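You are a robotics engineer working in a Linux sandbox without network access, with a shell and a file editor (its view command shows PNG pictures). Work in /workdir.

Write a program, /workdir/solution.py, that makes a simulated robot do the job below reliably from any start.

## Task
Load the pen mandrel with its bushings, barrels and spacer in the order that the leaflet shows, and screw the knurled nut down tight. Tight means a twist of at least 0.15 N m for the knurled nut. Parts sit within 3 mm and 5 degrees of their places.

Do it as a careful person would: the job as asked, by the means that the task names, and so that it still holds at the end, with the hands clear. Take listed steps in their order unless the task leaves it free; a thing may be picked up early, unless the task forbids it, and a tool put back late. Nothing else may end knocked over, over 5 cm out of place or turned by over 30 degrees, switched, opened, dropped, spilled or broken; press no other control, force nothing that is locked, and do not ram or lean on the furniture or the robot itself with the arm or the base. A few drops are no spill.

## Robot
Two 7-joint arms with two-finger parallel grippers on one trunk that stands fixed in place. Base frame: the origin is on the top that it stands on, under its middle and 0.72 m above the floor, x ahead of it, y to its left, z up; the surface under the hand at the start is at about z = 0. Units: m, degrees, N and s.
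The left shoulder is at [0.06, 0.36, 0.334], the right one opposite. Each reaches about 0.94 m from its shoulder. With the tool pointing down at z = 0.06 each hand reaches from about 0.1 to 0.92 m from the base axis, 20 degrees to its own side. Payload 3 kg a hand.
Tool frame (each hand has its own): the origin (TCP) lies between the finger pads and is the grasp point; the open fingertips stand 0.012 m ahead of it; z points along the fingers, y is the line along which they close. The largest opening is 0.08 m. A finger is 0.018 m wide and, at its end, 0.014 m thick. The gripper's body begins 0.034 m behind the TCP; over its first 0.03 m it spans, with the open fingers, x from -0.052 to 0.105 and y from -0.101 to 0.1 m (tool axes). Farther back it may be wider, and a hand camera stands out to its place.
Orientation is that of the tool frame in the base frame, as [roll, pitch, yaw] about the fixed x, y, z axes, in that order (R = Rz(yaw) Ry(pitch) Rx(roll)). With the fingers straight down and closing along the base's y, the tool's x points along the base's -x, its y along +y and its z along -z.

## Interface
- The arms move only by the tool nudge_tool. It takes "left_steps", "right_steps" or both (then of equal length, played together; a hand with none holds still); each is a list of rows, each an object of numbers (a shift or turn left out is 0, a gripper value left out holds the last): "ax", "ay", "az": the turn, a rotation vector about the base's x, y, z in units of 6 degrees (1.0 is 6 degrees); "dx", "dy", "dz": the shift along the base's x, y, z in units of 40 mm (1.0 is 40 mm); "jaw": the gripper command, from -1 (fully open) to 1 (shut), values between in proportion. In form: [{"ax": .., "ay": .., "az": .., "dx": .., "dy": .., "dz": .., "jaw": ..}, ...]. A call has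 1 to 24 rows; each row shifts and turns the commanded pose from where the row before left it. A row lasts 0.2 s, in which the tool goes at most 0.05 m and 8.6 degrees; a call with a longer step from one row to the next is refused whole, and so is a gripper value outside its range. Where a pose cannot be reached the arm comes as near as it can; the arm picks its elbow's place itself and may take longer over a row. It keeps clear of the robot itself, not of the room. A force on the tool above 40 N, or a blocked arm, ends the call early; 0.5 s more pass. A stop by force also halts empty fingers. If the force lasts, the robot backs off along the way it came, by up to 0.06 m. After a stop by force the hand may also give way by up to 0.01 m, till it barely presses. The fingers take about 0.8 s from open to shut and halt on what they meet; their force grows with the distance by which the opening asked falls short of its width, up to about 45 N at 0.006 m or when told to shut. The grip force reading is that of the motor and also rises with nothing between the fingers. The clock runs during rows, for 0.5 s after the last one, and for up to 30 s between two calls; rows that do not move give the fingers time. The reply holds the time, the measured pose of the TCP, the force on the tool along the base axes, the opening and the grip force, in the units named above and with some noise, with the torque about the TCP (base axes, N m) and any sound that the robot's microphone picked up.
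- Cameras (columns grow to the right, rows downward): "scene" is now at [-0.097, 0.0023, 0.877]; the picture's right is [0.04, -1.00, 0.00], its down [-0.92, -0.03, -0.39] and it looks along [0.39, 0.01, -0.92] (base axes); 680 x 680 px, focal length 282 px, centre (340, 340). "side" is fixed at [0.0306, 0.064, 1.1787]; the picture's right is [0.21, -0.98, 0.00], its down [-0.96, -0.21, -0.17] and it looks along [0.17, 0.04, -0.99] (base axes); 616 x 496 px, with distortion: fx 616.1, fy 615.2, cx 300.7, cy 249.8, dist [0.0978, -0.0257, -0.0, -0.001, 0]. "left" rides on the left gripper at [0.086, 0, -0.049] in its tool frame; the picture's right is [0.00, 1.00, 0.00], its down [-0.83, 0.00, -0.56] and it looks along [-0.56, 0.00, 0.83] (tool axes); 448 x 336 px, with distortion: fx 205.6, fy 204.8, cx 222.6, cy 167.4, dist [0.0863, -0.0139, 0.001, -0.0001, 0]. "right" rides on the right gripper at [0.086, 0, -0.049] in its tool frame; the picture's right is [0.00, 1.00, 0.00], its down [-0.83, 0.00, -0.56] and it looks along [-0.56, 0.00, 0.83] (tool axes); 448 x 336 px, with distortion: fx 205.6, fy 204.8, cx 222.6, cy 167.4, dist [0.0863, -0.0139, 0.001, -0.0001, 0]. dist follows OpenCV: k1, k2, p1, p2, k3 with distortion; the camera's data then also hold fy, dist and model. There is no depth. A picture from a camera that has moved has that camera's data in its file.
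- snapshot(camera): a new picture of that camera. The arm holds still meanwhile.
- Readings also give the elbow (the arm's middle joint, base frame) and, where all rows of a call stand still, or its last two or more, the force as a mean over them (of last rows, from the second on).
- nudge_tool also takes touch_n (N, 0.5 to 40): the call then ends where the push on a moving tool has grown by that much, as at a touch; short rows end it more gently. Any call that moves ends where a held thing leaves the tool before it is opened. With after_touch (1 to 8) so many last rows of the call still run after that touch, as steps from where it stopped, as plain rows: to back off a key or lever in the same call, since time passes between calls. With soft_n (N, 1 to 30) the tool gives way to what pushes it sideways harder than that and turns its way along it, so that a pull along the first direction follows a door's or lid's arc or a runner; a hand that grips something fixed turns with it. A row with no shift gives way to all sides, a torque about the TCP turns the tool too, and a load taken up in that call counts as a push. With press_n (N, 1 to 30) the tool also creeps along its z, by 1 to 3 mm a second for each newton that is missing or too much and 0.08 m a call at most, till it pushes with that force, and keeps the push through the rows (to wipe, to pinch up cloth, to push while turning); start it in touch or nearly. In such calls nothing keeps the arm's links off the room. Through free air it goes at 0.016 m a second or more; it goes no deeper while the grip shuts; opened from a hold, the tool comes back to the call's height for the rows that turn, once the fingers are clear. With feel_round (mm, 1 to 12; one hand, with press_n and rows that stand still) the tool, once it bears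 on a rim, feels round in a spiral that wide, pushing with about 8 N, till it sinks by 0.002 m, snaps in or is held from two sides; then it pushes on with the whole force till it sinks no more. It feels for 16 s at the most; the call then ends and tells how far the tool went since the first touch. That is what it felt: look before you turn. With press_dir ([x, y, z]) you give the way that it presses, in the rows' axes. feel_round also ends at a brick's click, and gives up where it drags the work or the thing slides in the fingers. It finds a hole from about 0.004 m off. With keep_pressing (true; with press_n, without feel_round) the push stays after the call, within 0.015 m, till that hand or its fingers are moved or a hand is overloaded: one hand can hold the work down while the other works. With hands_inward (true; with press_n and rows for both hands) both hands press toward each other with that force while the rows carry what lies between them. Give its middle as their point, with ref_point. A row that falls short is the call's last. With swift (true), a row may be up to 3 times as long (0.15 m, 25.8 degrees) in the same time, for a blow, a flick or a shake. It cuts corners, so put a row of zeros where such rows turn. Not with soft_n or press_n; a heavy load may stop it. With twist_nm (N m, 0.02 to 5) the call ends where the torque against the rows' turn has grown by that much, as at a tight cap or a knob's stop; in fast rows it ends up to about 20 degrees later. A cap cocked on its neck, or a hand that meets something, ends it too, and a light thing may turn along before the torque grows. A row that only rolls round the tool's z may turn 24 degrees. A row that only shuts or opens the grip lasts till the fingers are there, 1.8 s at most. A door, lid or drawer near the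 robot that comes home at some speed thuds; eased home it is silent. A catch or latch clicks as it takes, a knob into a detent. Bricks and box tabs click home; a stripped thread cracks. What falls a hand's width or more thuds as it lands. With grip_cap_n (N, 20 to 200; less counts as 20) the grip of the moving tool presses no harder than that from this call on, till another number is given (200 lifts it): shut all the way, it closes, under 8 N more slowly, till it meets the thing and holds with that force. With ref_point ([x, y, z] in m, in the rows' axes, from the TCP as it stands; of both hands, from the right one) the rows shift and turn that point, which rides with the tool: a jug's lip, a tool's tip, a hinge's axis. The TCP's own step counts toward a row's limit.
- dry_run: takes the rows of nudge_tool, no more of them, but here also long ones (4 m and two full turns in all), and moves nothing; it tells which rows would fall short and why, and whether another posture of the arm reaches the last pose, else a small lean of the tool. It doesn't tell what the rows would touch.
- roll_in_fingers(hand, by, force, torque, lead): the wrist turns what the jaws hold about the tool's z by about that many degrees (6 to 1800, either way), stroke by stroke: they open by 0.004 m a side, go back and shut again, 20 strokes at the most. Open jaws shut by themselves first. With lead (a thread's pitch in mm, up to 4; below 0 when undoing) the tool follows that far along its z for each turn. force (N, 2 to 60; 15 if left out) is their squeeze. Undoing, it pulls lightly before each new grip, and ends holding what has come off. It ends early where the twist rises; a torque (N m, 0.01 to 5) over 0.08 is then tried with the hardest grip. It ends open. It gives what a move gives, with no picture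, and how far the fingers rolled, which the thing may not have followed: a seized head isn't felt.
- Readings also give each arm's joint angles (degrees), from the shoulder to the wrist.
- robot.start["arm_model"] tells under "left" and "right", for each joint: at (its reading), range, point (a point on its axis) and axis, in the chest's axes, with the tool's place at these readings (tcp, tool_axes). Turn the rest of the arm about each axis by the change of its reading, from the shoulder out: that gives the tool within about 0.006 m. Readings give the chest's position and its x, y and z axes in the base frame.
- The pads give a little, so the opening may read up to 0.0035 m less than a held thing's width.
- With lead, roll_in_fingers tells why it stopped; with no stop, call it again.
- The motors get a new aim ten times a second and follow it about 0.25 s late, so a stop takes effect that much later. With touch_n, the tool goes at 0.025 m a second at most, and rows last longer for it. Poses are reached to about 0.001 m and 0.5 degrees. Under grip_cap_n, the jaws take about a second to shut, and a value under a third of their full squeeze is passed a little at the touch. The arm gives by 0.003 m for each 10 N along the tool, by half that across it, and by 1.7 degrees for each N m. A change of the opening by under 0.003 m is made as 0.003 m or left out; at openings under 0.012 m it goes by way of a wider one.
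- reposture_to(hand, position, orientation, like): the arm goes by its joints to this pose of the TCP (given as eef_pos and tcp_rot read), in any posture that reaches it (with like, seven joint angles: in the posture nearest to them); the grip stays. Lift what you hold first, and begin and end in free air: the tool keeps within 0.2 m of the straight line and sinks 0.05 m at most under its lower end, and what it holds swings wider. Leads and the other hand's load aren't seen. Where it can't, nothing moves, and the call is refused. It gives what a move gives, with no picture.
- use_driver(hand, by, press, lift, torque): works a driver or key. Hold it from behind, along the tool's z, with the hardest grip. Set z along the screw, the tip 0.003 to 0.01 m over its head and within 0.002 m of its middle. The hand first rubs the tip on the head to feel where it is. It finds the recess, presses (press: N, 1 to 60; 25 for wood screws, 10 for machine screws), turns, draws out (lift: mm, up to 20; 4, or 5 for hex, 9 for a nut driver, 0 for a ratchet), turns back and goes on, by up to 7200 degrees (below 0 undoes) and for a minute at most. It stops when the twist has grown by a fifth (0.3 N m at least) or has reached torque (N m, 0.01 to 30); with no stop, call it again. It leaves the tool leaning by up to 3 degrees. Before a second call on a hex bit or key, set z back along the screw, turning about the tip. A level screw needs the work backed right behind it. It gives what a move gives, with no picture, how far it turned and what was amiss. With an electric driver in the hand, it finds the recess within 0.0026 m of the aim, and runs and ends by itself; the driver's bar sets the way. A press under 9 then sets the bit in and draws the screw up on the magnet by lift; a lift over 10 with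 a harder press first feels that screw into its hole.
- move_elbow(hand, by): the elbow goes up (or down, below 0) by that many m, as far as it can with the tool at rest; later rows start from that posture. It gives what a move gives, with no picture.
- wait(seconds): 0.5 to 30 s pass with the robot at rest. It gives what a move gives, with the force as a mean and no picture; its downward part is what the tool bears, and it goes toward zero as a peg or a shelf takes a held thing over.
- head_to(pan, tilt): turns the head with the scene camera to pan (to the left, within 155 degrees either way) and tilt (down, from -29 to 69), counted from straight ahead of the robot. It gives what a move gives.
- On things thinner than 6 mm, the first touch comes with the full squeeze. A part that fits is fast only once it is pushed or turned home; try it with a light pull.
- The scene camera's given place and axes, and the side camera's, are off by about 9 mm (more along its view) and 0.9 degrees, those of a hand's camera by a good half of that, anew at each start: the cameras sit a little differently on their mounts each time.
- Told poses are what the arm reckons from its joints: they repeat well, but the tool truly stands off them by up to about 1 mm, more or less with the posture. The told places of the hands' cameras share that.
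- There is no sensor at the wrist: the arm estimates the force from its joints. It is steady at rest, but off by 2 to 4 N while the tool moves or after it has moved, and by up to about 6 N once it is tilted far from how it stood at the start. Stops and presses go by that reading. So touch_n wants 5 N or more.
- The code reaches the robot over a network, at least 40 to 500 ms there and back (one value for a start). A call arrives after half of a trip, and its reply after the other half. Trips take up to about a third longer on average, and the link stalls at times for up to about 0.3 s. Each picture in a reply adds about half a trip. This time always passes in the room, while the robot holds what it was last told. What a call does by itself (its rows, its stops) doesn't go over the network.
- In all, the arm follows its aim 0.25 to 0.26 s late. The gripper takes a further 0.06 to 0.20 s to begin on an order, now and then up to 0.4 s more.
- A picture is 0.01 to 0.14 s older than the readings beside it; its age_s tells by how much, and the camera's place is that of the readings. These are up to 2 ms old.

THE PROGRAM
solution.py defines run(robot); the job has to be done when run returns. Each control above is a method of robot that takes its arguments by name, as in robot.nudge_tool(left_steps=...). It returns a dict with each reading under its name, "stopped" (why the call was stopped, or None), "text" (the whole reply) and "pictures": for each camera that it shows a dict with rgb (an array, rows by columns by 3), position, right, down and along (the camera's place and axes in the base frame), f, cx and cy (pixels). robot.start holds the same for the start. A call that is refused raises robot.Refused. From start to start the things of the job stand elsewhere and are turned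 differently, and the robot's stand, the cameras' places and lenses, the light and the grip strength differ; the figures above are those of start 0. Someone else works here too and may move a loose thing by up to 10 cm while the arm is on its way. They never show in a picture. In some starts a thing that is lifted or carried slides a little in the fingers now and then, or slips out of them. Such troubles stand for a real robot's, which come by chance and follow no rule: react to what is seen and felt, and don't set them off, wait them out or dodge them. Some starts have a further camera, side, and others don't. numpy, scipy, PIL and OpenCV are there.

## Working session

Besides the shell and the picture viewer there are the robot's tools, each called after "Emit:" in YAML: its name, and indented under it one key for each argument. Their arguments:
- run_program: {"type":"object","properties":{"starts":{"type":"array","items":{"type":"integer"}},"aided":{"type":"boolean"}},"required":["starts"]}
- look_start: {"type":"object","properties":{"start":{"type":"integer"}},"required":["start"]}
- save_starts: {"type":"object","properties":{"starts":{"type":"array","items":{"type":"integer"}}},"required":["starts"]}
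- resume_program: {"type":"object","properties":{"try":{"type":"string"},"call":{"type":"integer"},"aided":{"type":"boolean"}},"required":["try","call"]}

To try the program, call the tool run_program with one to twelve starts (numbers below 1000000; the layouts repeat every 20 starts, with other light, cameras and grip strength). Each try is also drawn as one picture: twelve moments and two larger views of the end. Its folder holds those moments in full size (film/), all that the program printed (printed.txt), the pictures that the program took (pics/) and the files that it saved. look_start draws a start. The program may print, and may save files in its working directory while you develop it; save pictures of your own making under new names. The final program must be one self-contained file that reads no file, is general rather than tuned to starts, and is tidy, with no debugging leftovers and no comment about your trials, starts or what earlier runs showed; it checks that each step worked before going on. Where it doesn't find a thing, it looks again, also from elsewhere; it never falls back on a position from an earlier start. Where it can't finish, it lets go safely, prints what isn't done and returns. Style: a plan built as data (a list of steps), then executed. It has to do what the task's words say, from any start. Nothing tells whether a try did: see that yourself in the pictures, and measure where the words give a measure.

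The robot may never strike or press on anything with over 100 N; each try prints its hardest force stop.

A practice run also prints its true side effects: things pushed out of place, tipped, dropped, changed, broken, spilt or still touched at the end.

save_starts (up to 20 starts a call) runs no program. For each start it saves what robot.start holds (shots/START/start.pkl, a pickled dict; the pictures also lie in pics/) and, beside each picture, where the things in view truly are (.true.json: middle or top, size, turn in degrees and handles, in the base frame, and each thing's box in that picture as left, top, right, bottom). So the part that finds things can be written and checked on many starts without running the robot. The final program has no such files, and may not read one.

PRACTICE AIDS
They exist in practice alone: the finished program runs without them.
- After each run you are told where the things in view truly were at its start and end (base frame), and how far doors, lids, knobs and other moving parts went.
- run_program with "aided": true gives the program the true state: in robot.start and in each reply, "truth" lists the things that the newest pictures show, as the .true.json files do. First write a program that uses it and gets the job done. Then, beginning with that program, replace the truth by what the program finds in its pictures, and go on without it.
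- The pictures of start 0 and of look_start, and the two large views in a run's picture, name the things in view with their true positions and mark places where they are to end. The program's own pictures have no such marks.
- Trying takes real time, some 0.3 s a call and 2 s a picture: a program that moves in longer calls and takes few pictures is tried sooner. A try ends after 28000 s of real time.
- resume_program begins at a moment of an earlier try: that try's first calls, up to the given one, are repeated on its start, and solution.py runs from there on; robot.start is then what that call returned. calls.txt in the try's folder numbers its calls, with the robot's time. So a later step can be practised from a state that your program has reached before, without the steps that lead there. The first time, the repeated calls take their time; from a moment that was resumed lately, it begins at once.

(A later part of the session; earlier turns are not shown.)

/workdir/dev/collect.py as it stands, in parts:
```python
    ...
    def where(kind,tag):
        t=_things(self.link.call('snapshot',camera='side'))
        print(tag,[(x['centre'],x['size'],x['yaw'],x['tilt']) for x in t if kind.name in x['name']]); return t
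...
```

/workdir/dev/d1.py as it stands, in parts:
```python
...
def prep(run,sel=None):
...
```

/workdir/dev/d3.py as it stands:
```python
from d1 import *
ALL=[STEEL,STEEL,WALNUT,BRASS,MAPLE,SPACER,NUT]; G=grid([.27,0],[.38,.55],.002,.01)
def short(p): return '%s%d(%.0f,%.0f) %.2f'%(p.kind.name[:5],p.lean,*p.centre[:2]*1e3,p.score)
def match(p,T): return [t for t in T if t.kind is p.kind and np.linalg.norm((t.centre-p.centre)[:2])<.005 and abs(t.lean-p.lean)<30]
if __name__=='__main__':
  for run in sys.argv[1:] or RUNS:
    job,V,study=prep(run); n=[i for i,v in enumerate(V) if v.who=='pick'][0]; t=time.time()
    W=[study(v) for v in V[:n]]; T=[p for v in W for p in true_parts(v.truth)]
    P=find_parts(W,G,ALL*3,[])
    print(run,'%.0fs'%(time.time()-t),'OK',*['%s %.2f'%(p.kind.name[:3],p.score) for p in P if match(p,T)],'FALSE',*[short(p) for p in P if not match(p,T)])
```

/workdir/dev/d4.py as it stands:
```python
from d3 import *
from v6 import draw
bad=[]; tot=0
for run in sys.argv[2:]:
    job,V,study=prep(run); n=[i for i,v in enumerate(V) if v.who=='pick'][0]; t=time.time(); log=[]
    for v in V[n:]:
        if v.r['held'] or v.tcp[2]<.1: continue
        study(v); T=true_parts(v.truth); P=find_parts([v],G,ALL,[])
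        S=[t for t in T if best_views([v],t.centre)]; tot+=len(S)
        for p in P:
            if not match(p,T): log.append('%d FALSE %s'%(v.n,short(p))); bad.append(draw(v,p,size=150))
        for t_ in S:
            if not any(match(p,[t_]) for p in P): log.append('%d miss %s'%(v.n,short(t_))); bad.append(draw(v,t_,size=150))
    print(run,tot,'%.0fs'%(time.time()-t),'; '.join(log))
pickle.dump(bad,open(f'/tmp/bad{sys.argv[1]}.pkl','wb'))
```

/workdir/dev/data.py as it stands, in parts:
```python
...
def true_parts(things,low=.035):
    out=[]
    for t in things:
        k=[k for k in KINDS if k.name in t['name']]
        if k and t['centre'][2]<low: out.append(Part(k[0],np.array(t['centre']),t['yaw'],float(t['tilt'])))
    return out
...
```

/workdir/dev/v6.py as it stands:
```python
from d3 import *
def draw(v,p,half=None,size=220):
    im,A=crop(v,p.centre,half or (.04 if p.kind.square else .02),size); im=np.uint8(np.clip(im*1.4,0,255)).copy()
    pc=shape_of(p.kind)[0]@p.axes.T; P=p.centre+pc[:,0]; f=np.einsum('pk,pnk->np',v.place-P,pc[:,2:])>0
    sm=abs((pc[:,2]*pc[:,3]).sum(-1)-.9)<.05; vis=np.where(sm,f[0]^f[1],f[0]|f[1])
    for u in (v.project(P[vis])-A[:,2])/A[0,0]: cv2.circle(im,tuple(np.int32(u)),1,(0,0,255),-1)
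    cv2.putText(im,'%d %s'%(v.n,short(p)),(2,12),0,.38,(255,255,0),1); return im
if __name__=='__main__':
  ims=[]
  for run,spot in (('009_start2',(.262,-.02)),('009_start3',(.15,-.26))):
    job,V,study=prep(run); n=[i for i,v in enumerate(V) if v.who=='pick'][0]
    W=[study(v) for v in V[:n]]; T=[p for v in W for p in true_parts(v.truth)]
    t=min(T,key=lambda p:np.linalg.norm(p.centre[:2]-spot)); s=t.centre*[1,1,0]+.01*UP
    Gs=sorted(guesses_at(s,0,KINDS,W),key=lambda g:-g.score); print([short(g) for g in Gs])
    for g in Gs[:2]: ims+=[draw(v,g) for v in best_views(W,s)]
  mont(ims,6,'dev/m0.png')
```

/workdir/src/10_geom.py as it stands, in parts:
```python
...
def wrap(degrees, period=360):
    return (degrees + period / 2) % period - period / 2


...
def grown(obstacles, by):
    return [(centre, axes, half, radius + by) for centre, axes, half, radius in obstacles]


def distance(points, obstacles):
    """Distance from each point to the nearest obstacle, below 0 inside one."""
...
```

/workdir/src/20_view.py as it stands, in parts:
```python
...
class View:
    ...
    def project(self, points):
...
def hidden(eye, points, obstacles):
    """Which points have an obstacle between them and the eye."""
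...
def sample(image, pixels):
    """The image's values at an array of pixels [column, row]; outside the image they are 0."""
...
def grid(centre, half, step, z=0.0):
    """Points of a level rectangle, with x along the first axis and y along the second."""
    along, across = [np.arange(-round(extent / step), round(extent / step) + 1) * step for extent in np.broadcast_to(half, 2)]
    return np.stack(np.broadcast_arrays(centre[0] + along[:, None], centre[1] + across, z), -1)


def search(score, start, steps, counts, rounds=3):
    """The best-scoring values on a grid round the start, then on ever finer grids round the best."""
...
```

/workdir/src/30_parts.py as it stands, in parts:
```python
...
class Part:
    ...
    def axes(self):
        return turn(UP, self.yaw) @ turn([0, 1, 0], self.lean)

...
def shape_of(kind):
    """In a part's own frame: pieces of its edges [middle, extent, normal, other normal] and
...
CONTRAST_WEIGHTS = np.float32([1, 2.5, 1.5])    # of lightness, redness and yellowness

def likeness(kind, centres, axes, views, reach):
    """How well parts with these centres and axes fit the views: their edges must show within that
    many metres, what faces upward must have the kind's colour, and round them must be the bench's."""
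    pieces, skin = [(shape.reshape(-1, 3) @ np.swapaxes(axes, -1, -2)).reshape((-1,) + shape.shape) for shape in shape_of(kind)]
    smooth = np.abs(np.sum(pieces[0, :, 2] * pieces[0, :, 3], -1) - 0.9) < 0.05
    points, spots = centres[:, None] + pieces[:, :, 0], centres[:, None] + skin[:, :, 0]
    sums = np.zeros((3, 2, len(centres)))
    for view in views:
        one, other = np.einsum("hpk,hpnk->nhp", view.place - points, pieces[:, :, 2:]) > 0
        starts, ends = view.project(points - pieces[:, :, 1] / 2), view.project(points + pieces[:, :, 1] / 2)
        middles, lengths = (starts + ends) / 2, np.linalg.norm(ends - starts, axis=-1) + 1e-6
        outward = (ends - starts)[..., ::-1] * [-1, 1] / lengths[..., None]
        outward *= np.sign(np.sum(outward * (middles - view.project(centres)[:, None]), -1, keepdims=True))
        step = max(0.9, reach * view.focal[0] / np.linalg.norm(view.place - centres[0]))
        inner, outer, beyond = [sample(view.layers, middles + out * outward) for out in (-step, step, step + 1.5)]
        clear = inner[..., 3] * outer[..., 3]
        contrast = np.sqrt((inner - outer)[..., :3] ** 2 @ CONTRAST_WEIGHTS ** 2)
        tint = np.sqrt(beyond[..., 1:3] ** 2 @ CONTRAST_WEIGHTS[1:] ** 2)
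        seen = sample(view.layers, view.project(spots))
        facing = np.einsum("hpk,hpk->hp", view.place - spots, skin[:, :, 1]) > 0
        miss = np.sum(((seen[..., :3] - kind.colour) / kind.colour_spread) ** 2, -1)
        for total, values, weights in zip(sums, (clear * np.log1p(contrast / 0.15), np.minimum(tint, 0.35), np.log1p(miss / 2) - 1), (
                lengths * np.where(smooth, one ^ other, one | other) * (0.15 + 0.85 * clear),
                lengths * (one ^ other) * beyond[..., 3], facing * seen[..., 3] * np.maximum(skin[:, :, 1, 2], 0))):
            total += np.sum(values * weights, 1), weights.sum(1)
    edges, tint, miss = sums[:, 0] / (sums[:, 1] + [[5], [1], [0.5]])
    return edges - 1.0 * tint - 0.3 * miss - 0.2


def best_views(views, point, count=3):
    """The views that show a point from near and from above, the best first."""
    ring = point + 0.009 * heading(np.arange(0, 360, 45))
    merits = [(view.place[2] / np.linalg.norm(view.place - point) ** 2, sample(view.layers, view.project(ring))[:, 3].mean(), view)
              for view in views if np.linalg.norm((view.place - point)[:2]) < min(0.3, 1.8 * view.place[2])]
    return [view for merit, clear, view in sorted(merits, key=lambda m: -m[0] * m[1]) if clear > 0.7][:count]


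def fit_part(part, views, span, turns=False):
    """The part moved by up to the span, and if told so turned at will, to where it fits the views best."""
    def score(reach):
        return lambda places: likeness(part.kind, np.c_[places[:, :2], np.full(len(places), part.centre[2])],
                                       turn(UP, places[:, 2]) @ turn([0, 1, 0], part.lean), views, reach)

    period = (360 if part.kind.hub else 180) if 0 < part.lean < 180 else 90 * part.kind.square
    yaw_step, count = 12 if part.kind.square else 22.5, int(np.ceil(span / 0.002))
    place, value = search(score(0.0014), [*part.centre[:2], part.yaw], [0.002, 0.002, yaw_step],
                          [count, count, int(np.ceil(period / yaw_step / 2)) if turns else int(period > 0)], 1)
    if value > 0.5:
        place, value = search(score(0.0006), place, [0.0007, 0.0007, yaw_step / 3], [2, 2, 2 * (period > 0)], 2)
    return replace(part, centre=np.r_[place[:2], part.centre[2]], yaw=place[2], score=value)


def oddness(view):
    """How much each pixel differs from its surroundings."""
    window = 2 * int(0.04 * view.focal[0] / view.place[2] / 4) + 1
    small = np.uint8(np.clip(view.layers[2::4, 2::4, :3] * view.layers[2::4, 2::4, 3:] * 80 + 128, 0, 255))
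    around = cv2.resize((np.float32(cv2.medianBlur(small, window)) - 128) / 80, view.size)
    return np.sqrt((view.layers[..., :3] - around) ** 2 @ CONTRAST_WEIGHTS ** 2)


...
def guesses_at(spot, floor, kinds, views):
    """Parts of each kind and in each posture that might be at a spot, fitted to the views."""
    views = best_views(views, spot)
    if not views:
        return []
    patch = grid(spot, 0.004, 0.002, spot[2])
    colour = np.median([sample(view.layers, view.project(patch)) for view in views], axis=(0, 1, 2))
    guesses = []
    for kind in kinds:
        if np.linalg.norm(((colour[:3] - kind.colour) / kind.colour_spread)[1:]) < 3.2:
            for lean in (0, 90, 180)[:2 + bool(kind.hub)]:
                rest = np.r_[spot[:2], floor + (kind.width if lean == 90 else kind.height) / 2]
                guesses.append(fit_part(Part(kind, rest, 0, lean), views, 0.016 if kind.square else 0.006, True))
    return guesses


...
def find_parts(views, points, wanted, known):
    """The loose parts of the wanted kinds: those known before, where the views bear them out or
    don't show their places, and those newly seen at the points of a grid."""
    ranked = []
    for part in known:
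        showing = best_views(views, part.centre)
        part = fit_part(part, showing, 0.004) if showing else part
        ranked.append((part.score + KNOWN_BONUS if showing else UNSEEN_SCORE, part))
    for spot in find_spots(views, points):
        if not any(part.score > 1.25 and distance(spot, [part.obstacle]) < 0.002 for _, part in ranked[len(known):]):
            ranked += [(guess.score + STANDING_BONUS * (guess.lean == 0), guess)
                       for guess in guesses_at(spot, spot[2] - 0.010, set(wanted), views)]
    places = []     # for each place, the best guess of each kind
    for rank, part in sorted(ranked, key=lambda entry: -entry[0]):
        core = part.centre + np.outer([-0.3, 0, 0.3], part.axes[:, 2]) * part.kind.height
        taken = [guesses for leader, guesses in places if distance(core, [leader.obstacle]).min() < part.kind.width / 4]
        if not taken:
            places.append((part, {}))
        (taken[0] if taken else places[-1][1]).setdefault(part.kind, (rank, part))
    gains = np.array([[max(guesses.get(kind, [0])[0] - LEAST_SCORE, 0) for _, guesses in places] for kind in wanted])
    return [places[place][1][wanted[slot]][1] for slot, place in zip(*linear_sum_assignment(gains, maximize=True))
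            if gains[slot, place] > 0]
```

View /workdir/dev/m0.png

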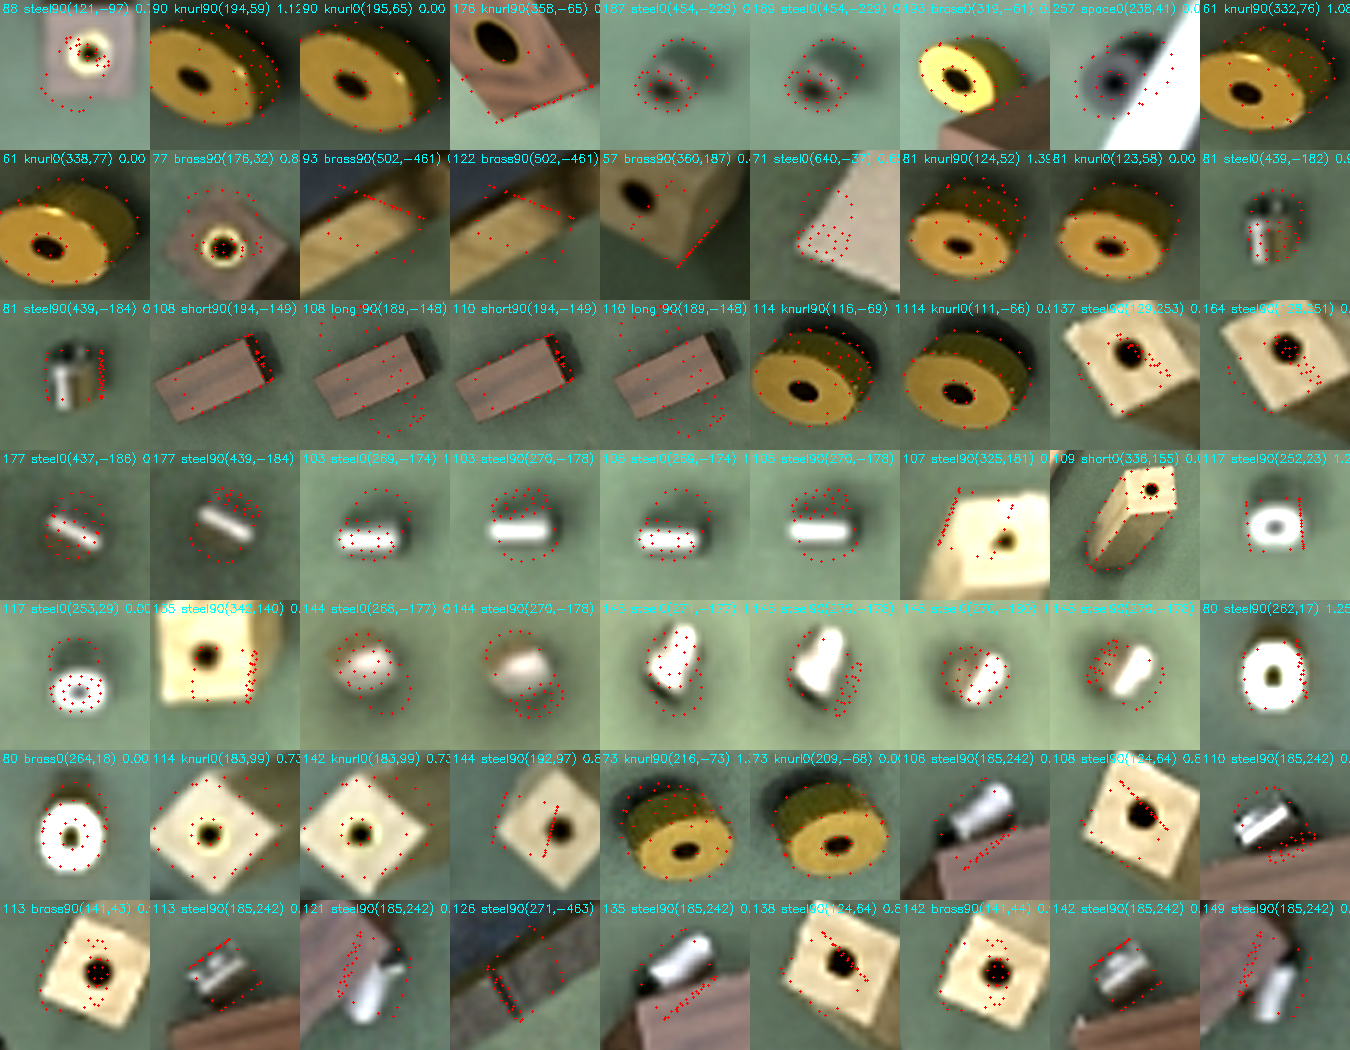

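```bash
cd /workdir; python - <<'EOF'
p='/workdir/src/30_parts.py'; s=open(p).read()
a=s.index('def likeness'); b=s.index('def best_views')
s=s[:a]+'''def edge_evidence(view, centres, pieces, reach):
    """For each placing: the contrast across its edges and the tint just outside its outline, with weights."""
    points = centres[:, None] + pieces[:, :, 0]
    smooth = np.abs(np.sum(pieces[0, :, 2] * pieces[0, :, 3], -1) - 0.9) < 0.05
    one, other = np.einsum("hpk,hpnk->nhp", view.place - points, pieces[:, :, 2:]) > 0
    starts, ends = view.project(points - pieces[:, :, 1] / 2), view.project(points + pieces[:, :, 1] / 2)
    middles, lengths = (starts + ends) / 2, np.linalg.norm(ends - starts, axis=-1) + 1e-6
    outward = (ends - starts)[..., ::-1] * [-1, 1] / lengths[..., None]
    outward *= np.sign(np.sum(outward * (middles - view.project(centres)[:, None]), -1, keepdims=True))
    step = max(0.9, reach * view.focal[0] / np.linalg.norm(view.place - centres[0]))
    inner, outer, beyond = [sample(view.layers, middles + out * outward) for out in (-step, step, step + 1.5)]
    clear = inner[..., 3] * outer[..., 3]
    contrast = np.sqrt((inner - outer)[..., :3] ** 2 @ CONTRAST_WEIGHTS ** 2)
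    tint = np.sqrt(beyond[..., 1:3] ** 2 @ CONTRAST_WEIGHTS[1:] ** 2)
    return [(clear * np.log1p(contrast / 0.15), lengths * np.where(smooth, one ^ other, one | other) * (0.15 + 0.85 * clear)),
            (np.minimum(tint, 0.35), lengths * (one ^ other) * beyond[..., 3])]


def face_evidence(view, kind, centres, skin, bores):
    """For each placing: how far what faces upward is from the kind's colour, and how far an upright
    bore is from being dark, with weights."""
    spots = centres[:, None] + skin[:, :, 0]
    seen = sample(view.layers, view.project(spots))
    facing = np.einsum("hpk,hpk->hp", view.place - spots, skin[:, :, 1]) > 0
    weights = facing * seen[..., 3] * np.maximum(skin[:, :, 1, 2], 0)
    miss = np.sum(((seen[..., :3] - kind.colour) / kind.colour_spread) ** 2, -1)
    mouth = sample(view.layers, view.project(centres + bores * np.sign(bores[:, 2:]) * kind.height / 2))
    return [(np.log1p(miss / 2) - 1, weights),
            (np.clip(mouth[:, :1] - seen[..., 0] + 0.2, 0, 0.6), weights * mouth[:, 3:] * (np.abs(bores[:, 2:]) > 0.7))]


def likeness(kind, centres, axes, views, reach):
    """How well parts with these centres and axes fit the views, their edges to within the reach.
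    A true part scores 1 or more."""
    pieces, skin = [(shape.reshape(-1, 3) @ np.swapaxes(axes, -1, -2)).reshape((-1,) + shape.shape) for shape in shape_of(kind)]
    sums = sum(np.array([[np.sum(values * weights, 1), weights.sum(1)] for values, weights in
                         edge_evidence(view, centres, pieces, reach) + face_evidence(view, kind, centres, skin, axes[..., 2])])
               for view in views)
    contrast, tint, miscolour, pale_bore = sums[:, 0] / (sums[:, 1] + [[5], [1], [0.5], [0.5]])
    return contrast - tint - 0.3 * miscolour - 1.2 * pale_bore - 0.2


'''+s[b:]
a=s.index('    period = (360'); b=s.index('def oddness')
s=s[:a]+'''    period = (360 if part.kind.hub else 180) if 0 < part.lean < 180 else 90 * part.kind.square
    step, yaw_step = (0.004, 12) if span > 0.01 else (0.002, 12 if part.kind.square else 22.5)
    count, yaw_count = int(np.ceil(span / step)), int(np.ceil(period / yaw_step / 2)) if turns else int(period > 0)
    place, value = search(score(0.7 * step), [*part.centre[:2], part.yaw], [step, step, yaw_step], [count, count, yaw_count], 1)
    while step > 0.0004 and value > 0.4:
        step, yaw_step = step / 2.5, yaw_step / 2.5
        place, value = search(score(max(0.7 * step, 0.0006)), place, [step, step, yaw_step], [2, 2, 2 * (period > 0)], 1)
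    return replace(part, centre=np.r_[place[:2], part.centre[2]], yaw=place[2], score=value)


'''+s[b:]
s=s.replace("0.016 if kind.square else 0.006, True))","(0.028 if lean else 0.016) if kind.square else 0.006, True))")
a=s.index('    places = []'); b=s.index('    gains =')
s=s[:a]+'''    places = []     # for each place, the best guess of all and the best of each kind
    for rank, part in sorted(ranked, key=lambda entry: -entry[0]):
        core = part.centre + np.outer([-0.3, 0, 0.3], part.axes[:, 2]) * part.kind.height
        eyes = [view.place for view in best_views(views, part.centre)]
        taken = [guesses for leader, guesses in places if distance(core, [leader.obstacle]).min() < part.kind.width / 4]
        if taken:
            taken[0].setdefault(part.kind, (rank, part))
        elif not eyes or not all(hidden(eye, part.centre, grown([leader.obstacle for leader, _ in places], 0.005)) for eye in eyes):
            places.append((part, {part.kind: (rank, part)}))
'''+s[b:]
s=s.replace('''        showing = best_views(views, part.centre)
''','''        others = grown([other.obstacle for other in known if other is not part], 0.005)
        showing = [view for view in best_views(views, part.centre) if not hidden(view.place, part.centre, others)]
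''')
s=s.replace("eyes = [view.place for view in best_views(views, part.centre)]","eyes = [] if part in known else [view.place for view in best_views(views, part.centre)]")
open(p,'w').write(s)
EOF
(python dev/d4.py 0 009_start2 009_start6 009_start8 009_start11 > /tmp/a.txt 2>&1 & python dev/d4.py 1 009_start3 009_start13 009_start15 009_start19 > /tmp/b.txt 2>&1; wait); cat /tmp/a.txt /tmp/b.txt | cut -c1-1100
cat > dev/d5.py <<'EOF'
from d3 import *
# lying parts: groups of successive views
for run in sys.argv[1:]:
    job,V,study=prep(run); done=set()
    for i in range(len(V)):
        for t in true_parts(V[i].truth):
            if t.lean<30: continue
            W=[study(v) for v in V[max(0,i-3):i+1] if not v.r['held'] and any(match(t,[q]) for q in true_parts(v.truth))]
            B=best_views(W,t.centre); key=(t.kind.name,tuple(v.n for v in B))
            if len(B)<2 or key in done: continue
            done.add(key); P=find_parts(W,grid(t.centre,.04,.002,.01),ALL,[]); P=[p for p in P if np.linalg.norm((p.centre-t.centre)[:2])<.012]
            print(run[9:],key,'%.2f'%B[0].place[2],[(short(p),((p.centre-t.centre)[:2]*1e3).round(1),round(wrap(p.yaw-t.yaw,180))) for p in P])
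EOF
python dev/d5.py 008_start1 009_start3 009_start13 009_start19 2>&1 | cut -c1-170 | awk 'NR%2==1' | head -40
```

```text
009_start2 191 50s 90 FALSE knurl90(194,59) 1.11; 90 miss knurl0(195,65) 0.00; 187 miss steel0(454,-229) 0.00; 189 miss steel0(454,-229) 0.00; 193 miss brass0(319,-61) 0.00; 257 miss space0(238,41) 0.00
009_start6 286 21s 61 FALSE knurl90(332,76) 1.07; 61 miss knurl0(338,77) 0.00; 93 FALSE brass90(502,-460) 0.78; 122 FALSE brass90(501,-460) 0.81
009_start8 288 1s 57 FALSE brass90(360,186) 0.92
009_start11 301 4s 81 FALSE knurl90(124,51) 1.38; 81 miss knurl0(123,58) 0.00
009_start3 97 25s 114 FALSE knurl90(116,-69) 1.26; 114 miss knurl0(111,-66) 0.00
009_start13 202 29s 109 miss short0(336,155) 0.00; 117 FALSE steel90(252,23) 1.26; 117 miss steel0(253,29) 0.00; 148 FALSE long 90(389,-546) 0.70
009_start15 309 27s 80 FALSE steel90(262,18) 1.25; 80 miss brass0(264,18) 0.00
009_start19 426 27s 73 FALSE knurl90(216,-73) 1.30; 73 miss knurl0(209,-68) 0.00; 106 miss steel90(185,242) 0.00; 110 miss steel90(185,242) 0.00; 113 miss steel90(185,242) 0.00; 121 miss steel90(185,242) 0.00; 126 FALSE steel90(271,-463) 0.72; 135 miss steel90(185,242) 0.00; 142 miss steel90(185,242) 0.00; 149 miss steel90(185,242) 0.00
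1 ('long walnut barrel', (116, 114)) 0.32 [('long 90(300,-16) 1.11', array([0. , 0.4]), 0)]
1 ('long walnut barrel', (116, 126, 120)) 0.32 [('long 90(300,-16) 1.16', array([-0.3,  0.4]), 0)]
1 ('long walnut barrel', (128, 126, 132)) 0.34 [('long 90(300,-15) 1.31', array([-0.3,  0.7]), 0)]
1 ('long walnut barrel', (137, 135, 132)) 0.20 [('long 90(300,-15) 1.45', array([-0.4,  1. ]), 0)]
1 ('long walnut barrel', (139, 137, 151)) 0.15 [('long 90(300,-16) 1.44', array([-0.3,  0.4]), 81)]
1 ('long walnut barrel', (151, 149, 155)) 0.32 [('long 90(299,-16) 1.18', array([-0.6,  0.4]), 81)]
1 ('long walnut barrel', (162, 160, 155)) 0.34 [('long 90(299,-15) 1.20', array([-1. ,  0.8]), 80)]
1 ('long walnut barrel', (162, 169, 166)) 0.34 [('long 90(299,-15) 1.45', array([-0.6,  1. ]), 81)]
1 ('long walnut barrel', (173, 171, 169)) 0.15 [('long 90(300,-15) 1.53', array([-0.3,  0.8]), 81)]
3 ('steel bushing', (85, 81, 83)) 0.35 [('steel90(438,-184) 1.09', array([-1.2,  0. ]), -76)]
3 ('steel bushing', (89, 87, 85)) 0.15 [('steel90(439,-184) 1.10', array([-0.3,  0. ]), -90)]
3 ('long walnut barrel', (108, 110)) 0.30 [('long 90(188,-148) 1.16', array([-0.7, -0.4]), 89)]
3 ('long walnut barrel', (114, 112, 108)) 0.16 [('long 90(188,-148) 1.22', array([-0.6, -0.4]), 89)]
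3 ('long walnut barrel', (116, 114, 120)) 0.11 [('long 90(189,-148) 1.42', array([-0.2, -0.3]), 89)]
3 ('long walnut barrel', (133, 120)) 0.34 [('long 90(189,-149) 1.58', array([-0.4, -0.7]), 89)]
3 ('long walnut barrel', (146, 135)) 0.34 [('long 90(189,-148) 1.45', array([-0.2, -0.4]), 89)]
3 ('steel bushing', (150, 148)) 0.34 [('steel90(439,-185) 1.13', array([-0.5, -0.8]), -89)]
3 ('long walnut barrel', (152, 146, 150)) 0.34 [('long 90(189,-148) 1.38', array([-0.2, -0.4]), 89)]
3 ('steel bushing', (150, 161)) 0.34 [('steel90(441,-183) 1.03', array([2. , 0.8]), -8)]
3 ('long walnut barrel', (159, 161)) 0.34 [('long 90(189,-149) 1.57', array([-0.4, -0.6]), 89)]
3 ('long walnut barrel', (173, 175)) 0.34 [('long 90(189,-149) 1.30', array([-0.4, -1. ]), 89)]
3 ('long walnut barrel', (173, 177, 175)) 0.34 [('long 90(189,-149) 1.32', array([-0.4, -0.8]), 89)]
13 ('steel bushing', (76, 74)) 0.30 [('steel90(267,-179) 1.36', array([-2.8, -1.2]), -5)]
13 ('steel bushing', (82, 80, 76)) 0.11 [('steel90(270,-178) 1.10', array([0.4, 0. ]), -83)]
13 ('steel bushing', (84, 82)) 0.06 [('steel90(271,-178) 1.02', array([ 0.9, -0.5]), -79)]
13 ('steel bushing', (146, 144)) 0.34 [('steel90(271,-180) 1.04', array([ 0.9, -1.7]), -87)]
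13 ('steel bushing', (148, 150, 146)) 0.34 [('steel90(271,-180) 1.09', array([ 0.8, -2.3]), -78)]
13 ('steel bushing', (150, 158)) 0.34 [('steel90(271,-179) 1.05', array([ 1.2, -0.7]), -82)]
13 ('steel bushing', (176, 174, 172)) 0.34 [('steel90(270,-180) 1.09', array([ 0.3, -1.5]), -88)]
19 ('long walnut barrel', (110, 106)) 0.34 [('long 90(205,233) 1.30', array([-0.4,  0.4]), -90)]
19 ('long walnut barrel', (113, 110, 106)) 0.34 [('long 90(204,233) 1.34', array([-0.7,  0.2]), -90)]
19 ('long walnut barrel', (113, 110, 121)) 0.34 [('long 90(205,233) 1.30', array([-0.1,  0.2]), -90)]
19 ('long walnut barrel', (113, 121)) 0.34 [('long 90(205,233) 1.30', array([-0.3,  0. ]), -90)]
19 ('long walnut barrel', (140, 135)) 0.34 [('long 90(204,233) 1.25', array([-0.8,  0.3]), -89)]
19 ('long walnut barrel', (142, 140, 135)) 0.34 [('long 90(204,233) 1.31', array([-0.8,  0.3]), -89)]
19 ('long walnut barrel', (142, 140, 149)) 0.34 [('long 90(205,233) 1.30', array([0.1, 0.4]), -90)]
19 ('long walnut barrel', (142, 149)) 0.34 [('long 90(205,233) 1.31', array([0.1, 0.1]), -89)]
```

```bash
cd /workdir; grep -h HELD runs/*/printed.txt | awk '{$1=$1};1' | sed 's/.*\] \(-\?[0-9.]*\) \([0-9]*\) off model mm/\2/' | sort | uniq -c | sort -k2 -n -r | head -12; grep -c HELD runs/*/printed.txt; grep -h -B3 "left the tool" runs/*/printed.txt | grep -v "TROUBLE\|plan" | cut -c1-110
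```

```text
      1 51 [-0.5 -0.1 -0.2]
      1 30 [-0.5 -0.6 -0.1]
      1 30 [-0.2 -0.5 0.5]
      1 30 [ 0.5 -0.2 0.1]
      1 20 [-1.8 -0.3 1. ]
      1 20 [ 0.2 -0.4 0.2]
      1 10 [0.9 0. 0.5]
      1 2 [ 0.4 0.2 11.7]
      1 2 [ 0.2 -0.1 11.4]
      1 1 [-1.9 0.7 0.8]
      1 1 [ 0.2 0. -0.9]
      1 HELD [0.251, 0.149, 0.248] 68.0 0 rel [ 1. -0.2 -2.2]
runs/002_start0/printed.txt:0
runs/003_start0/printed.txt:0
runs/004_start0/printed.txt:0
runs/005_start19/printed.txt:0
runs/007_start7/printed.txt:6
runs/008_start0/printed.txt:0
runs/008_start1/printed.txt:1
runs/009_start11/printed.txt:3
runs/009_start13/printed.txt:4
runs/009_start15/printed.txt:3
runs/009_start19/printed.txt:4
runs/009_start2/printed.txt:14
runs/009_start3/printed.txt:4
runs/009_start6/printed.txt:0
runs/009_start8/printed.txt:1
NEAR [('steel', [0.25, 0.15, 0.041]), ('long ', [0.23, 0.013, 0.027]), ('brass', [0.364, 0.334, 0.006]), ('sho
    nudge_ r {'touch_n': 12} [230.1, 12.5, 42.2] [180.0, 0.2, -114.7] F [-1.2, 0.5, -1.6] T [-0.15, -0.09, -0.
    nudge_ r {} [230.1, 12.5, 42.3] [180.0, 0.2, -114.7] F [-1.1, 0.5, -1.4] T [-0.14, -0.08, -0.06] w 0.0213 
    nudge_ r {} [230.5, 12.8, 153.8] [179.9, 0.3, -114.7] F [-0.7, 0.8, -2.4] T [-0.18, -0.09, -0.16] w 0.0 19
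--
  163 wait r recover [250.4, 149.9, 254.7] [180.0, -0.2, -90.2] F [1.7, -1.2, -1.3] Tz 0.02 w 0.012 t 271.9 
  164 nudg r go [379.9, 14.5, 254.5] [-179.8, 0.0, -134.9] F [0.3, -0.2, -1.5] Tz 0.07 w 0.0 t 274.9 heard: th
--
    ~~~~~~~~~^^^^^^^^^^^^^^^^^^^^^^^^^^^^
  File "solution.py", line 517, in move
    raise Trouble(f"the {self.side} hand did not get where it was sent: {stopped}")
<run_path>.Trouble: the right hand did not get where it was sent: stopped in row 8 (right hand): the held thin
--
  108 nudg l pick [359.0, 17.8, 51.0] [-180.0, -0.2, 150.0] F [-2.0, -0.9, 3.2] Tz 0.0 w 0.0207 t 179.2 
  109 nudg l pick [358.9, 17.5, 255.9] [180.0, -0.1, 149.9] F [-0.5, 0.9, 0.6] Tz -0.13 w 0.0207 t 181.8 
  110 nudg l go_back [296.5, 4.1, 256.2] [179.7, 0.2, 127.0] F [-0.8, 1.2, 0.8] Tz -0.09 w 0.0 t 183.1 heard: 
--
   after 5s [([0.09, 0.167, 0.237], -90.0, 30)]
   96 nudg r go [196.4, 136.2, 254.6] [179.9, 0.1, -117.4] F [-1.5, -0.2, 0.7] Tz -0.05 w 0.0 t 164.6 heard: t
--
  123 nudg l pick [300.7, 42.5, 48.4] [179.8, 0.0, 160.1] F [-1.8, 0.3, 0.5] Tz -0.04 w 0.0278 t 188.1 
  125 nudg l pick touch_n=12 [300.7, 42.6, 13.4] [179.8, 0.0, 160.1] F [0.3, -0.5, 1.8] Tz 0.17 w 0.0278 t 190
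  126 nudg l pick [300.7, 42.6, 13.4] [179.8, 0.0, 160.1] F [0.4, -0.4, 1.8] Tz 0.17 w 0.0143 t 191.6 
  127 nudg l pick [299.9, 42.8, 95.9] [179.8, 0.0, 160.0] F [-1.6, -0.2, 0.1] Tz -0.06 w 0.0 t 192.8 stopped i
--
   62 nudg r pick [173.2, 81.9, 49.5] [-180.0, -10.0, -110.0] F [2.8, 1.6, 2.8] Tz -0.01 w 0.0246 t 115.0 
   64 nudg r pick touch_n=12 [172.1, 78.9, 14.3] [-180.0, -10.0, -110.1] F [2.3, -0.9, 1.4] Tz 0.03 w 0.0246 t
   65 nudg r pick [172.1, 78.9, 14.4] [-180.0, -10.0, -110.1] F [2.0, -0.9, 1.6] Tz 0.04 w 0.0124 t 118.9 
   66 nudg r pick [174.0, 84.7, 83.3] [-180.0, -10.0, -110.1] F [0.1, -1.1, 1.9] Tz 0.08 w 0.0 t 120.3 stopped
```

```bash
cd /workdir; grep -n -B6 -A3 "11\.[47]\]" runs/*/printed.txt | grep -v plan | cut -c1-190 | head -24
```

```text
runs/009_start19/printed.txt-64-   53 nudg r pick [233.0, 46.0, 254.6] [179.9, 0.1, -60.1] F [-0.4, -0.9, 0.1] Tz -0.02 w 0.025 t 99.4 
runs/009_start19/printed.txt-65-   55 nudg r pick [232.5, 45.9, 103.5] [179.9, 0.1, -60.0] F [0.1, -1.6, 0.7] Tz -0.06 w 0.025 t 101.4 
runs/009_start19/printed.txt-66-   57 nudg r pick [232.7, 45.8, 48.6] [179.9, 0.1, -60.0] F [-0.1, -0.2, 1.2] Tz -0.05 w 0.025 t 103.0 
runs/009_start19/printed.txt-67-   59 nudg r pick touch_n=12 [233.1, 45.9, 13.3] [179.9, 0.1, -60.0] F [0.2, 0.2, -0.2] Tz -0.16 w 0.025 t 105.7 
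runs/009_start19/printed.txt-68-   60 nudg r pick [233.1, 45.9, 13.4] [179.9, 0.1, -60.0] F [0.2, 0.1, -0.1] Tz -0.17 w 0.0122 t 107.0 
runs/009_start19/printed.txt-69-   61 nudg r pick [232.9, 46.0, 255.8] [179.9, 0.1, -60.0] F [0.5, -0.1, -2.5] Tz -0.07 w 0.0112 t 109.9 
runs/009_start19/printed.txt:70:      HELD [0.233, 0.046, 0.238] -82.0 2 off model mm [ 0.2 -0.1 11.4]
runs/009_start19/printed.txt-72-   63 nudg r go [340.2, -44.9, 255.1] [-179.9, 0.2, -119.8] F [-1.2, 0.9, -1.9] Tz -0.1 w 0.0112 t 113.1 
runs/009_start19/printed.txt:73:      HELD [0.34, -0.045, 0.237] -142.0 2 off model mm [ 0.4  0.2 11.7]
runs/009_start19/printed.txt-74-   65 nudg r [319.2, -122.4, 254.8] [180.0, 0.3, -120.2] F [-0.5, 0.9, 0.5] Tz -0.17 w 0.0403 t 114.9 heard: thud
runs/009_start19/printed.txt-75-DROP steel bushing [ 0.3402 -0.0449  0.2551] [-0.2628 -0.9648  0.    ]
runs/009_start19/printed.txt-76-   66 wait r [319.3, -122.0, 254.8] [-179.9, 0.2, -120.2] F [-0.4, 0.9, 0.4] Tz -0.16 w 0.0403 t 116.6 
--
runs/009_start2/printed.txt-43-   36 nudg l go_back [379.6, 500.1, 379.4] [-179.9, 0.1, -155.7] F [0.2, 1.8, -1.9] Tz -0.22 w 0.08 t 59.4 
runs/009_start2/printed.txt-44-   37 repo l go_back [379.7, 499.9, 379.8] [180.0, 0.0, -155.9] F [1.0, 1.8, -0.6] Tz -0.28 w 0.08 t 60.7 
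runs/009_start2/printed.txt:45:   38 nudg r go [455.3, -153.3, 311.7] [-180.0, -5.5, -53.4] F [2.0, -0.1, -0.4] Tz 0.08 w 0.08 t 65.9 
runs/009_start2/printed.txt-46-   39 nudg r go [249.8, 150.3, 256.2] [179.7, -10.0, 69.7] F [1.3, -1.1, 1.6] Tz 0.09 w 0.08 t 70.3 
runs/009_start2/printed.txt-47-   40 repo r go [249.9, 150.2, 255.3] [179.7, -10.0, 69.6] F [2.3, -1.1, -0.4] Tz 0.12 w 0.08 t 71.6 
runs/009_start2/printed.txt-48-   41 nudg r calibrate [249.9, 150.2, 255.2] [179.7, -10.0, 69.6] F [2.2, -1.0, -0.3] Tz 0.12 w 0.05 t 72.8 
--
runs/009_start8/printed.txt-11-    8 nudg l go [306.9, 185.0, 278.7] [-179.9, 0.3, 55.0] F [-0.8, -0.6, 0.5] Tz -0.01 w 0.08 t 17.2 
runs/009_start8/printed.txt-12-    9 nudg l go [253.2, 139.8, 255.6] [-179.8, 0.1, 21.0] F [-0.1, -1.5, 0.3] Tz 0.08 w 0.08 t 19.1 
runs/009_start8/printed.txt-13-   10 repo l go [253.3, 140.0, 254.7] [-179.8, 0.1, 21.1] F [-0.5, -0.5, 0.7] Tz 0.03 w 0.08 t 20.3 
runs/009_start8/printed.txt-14-   11 nudg l calibrate [253.3, 139.9, 254.9] [-179.9, 0.1, 21.2] F [-0.5, -0.5, 0.7] Tz 0.03 w 0.08 t 21.1 
```

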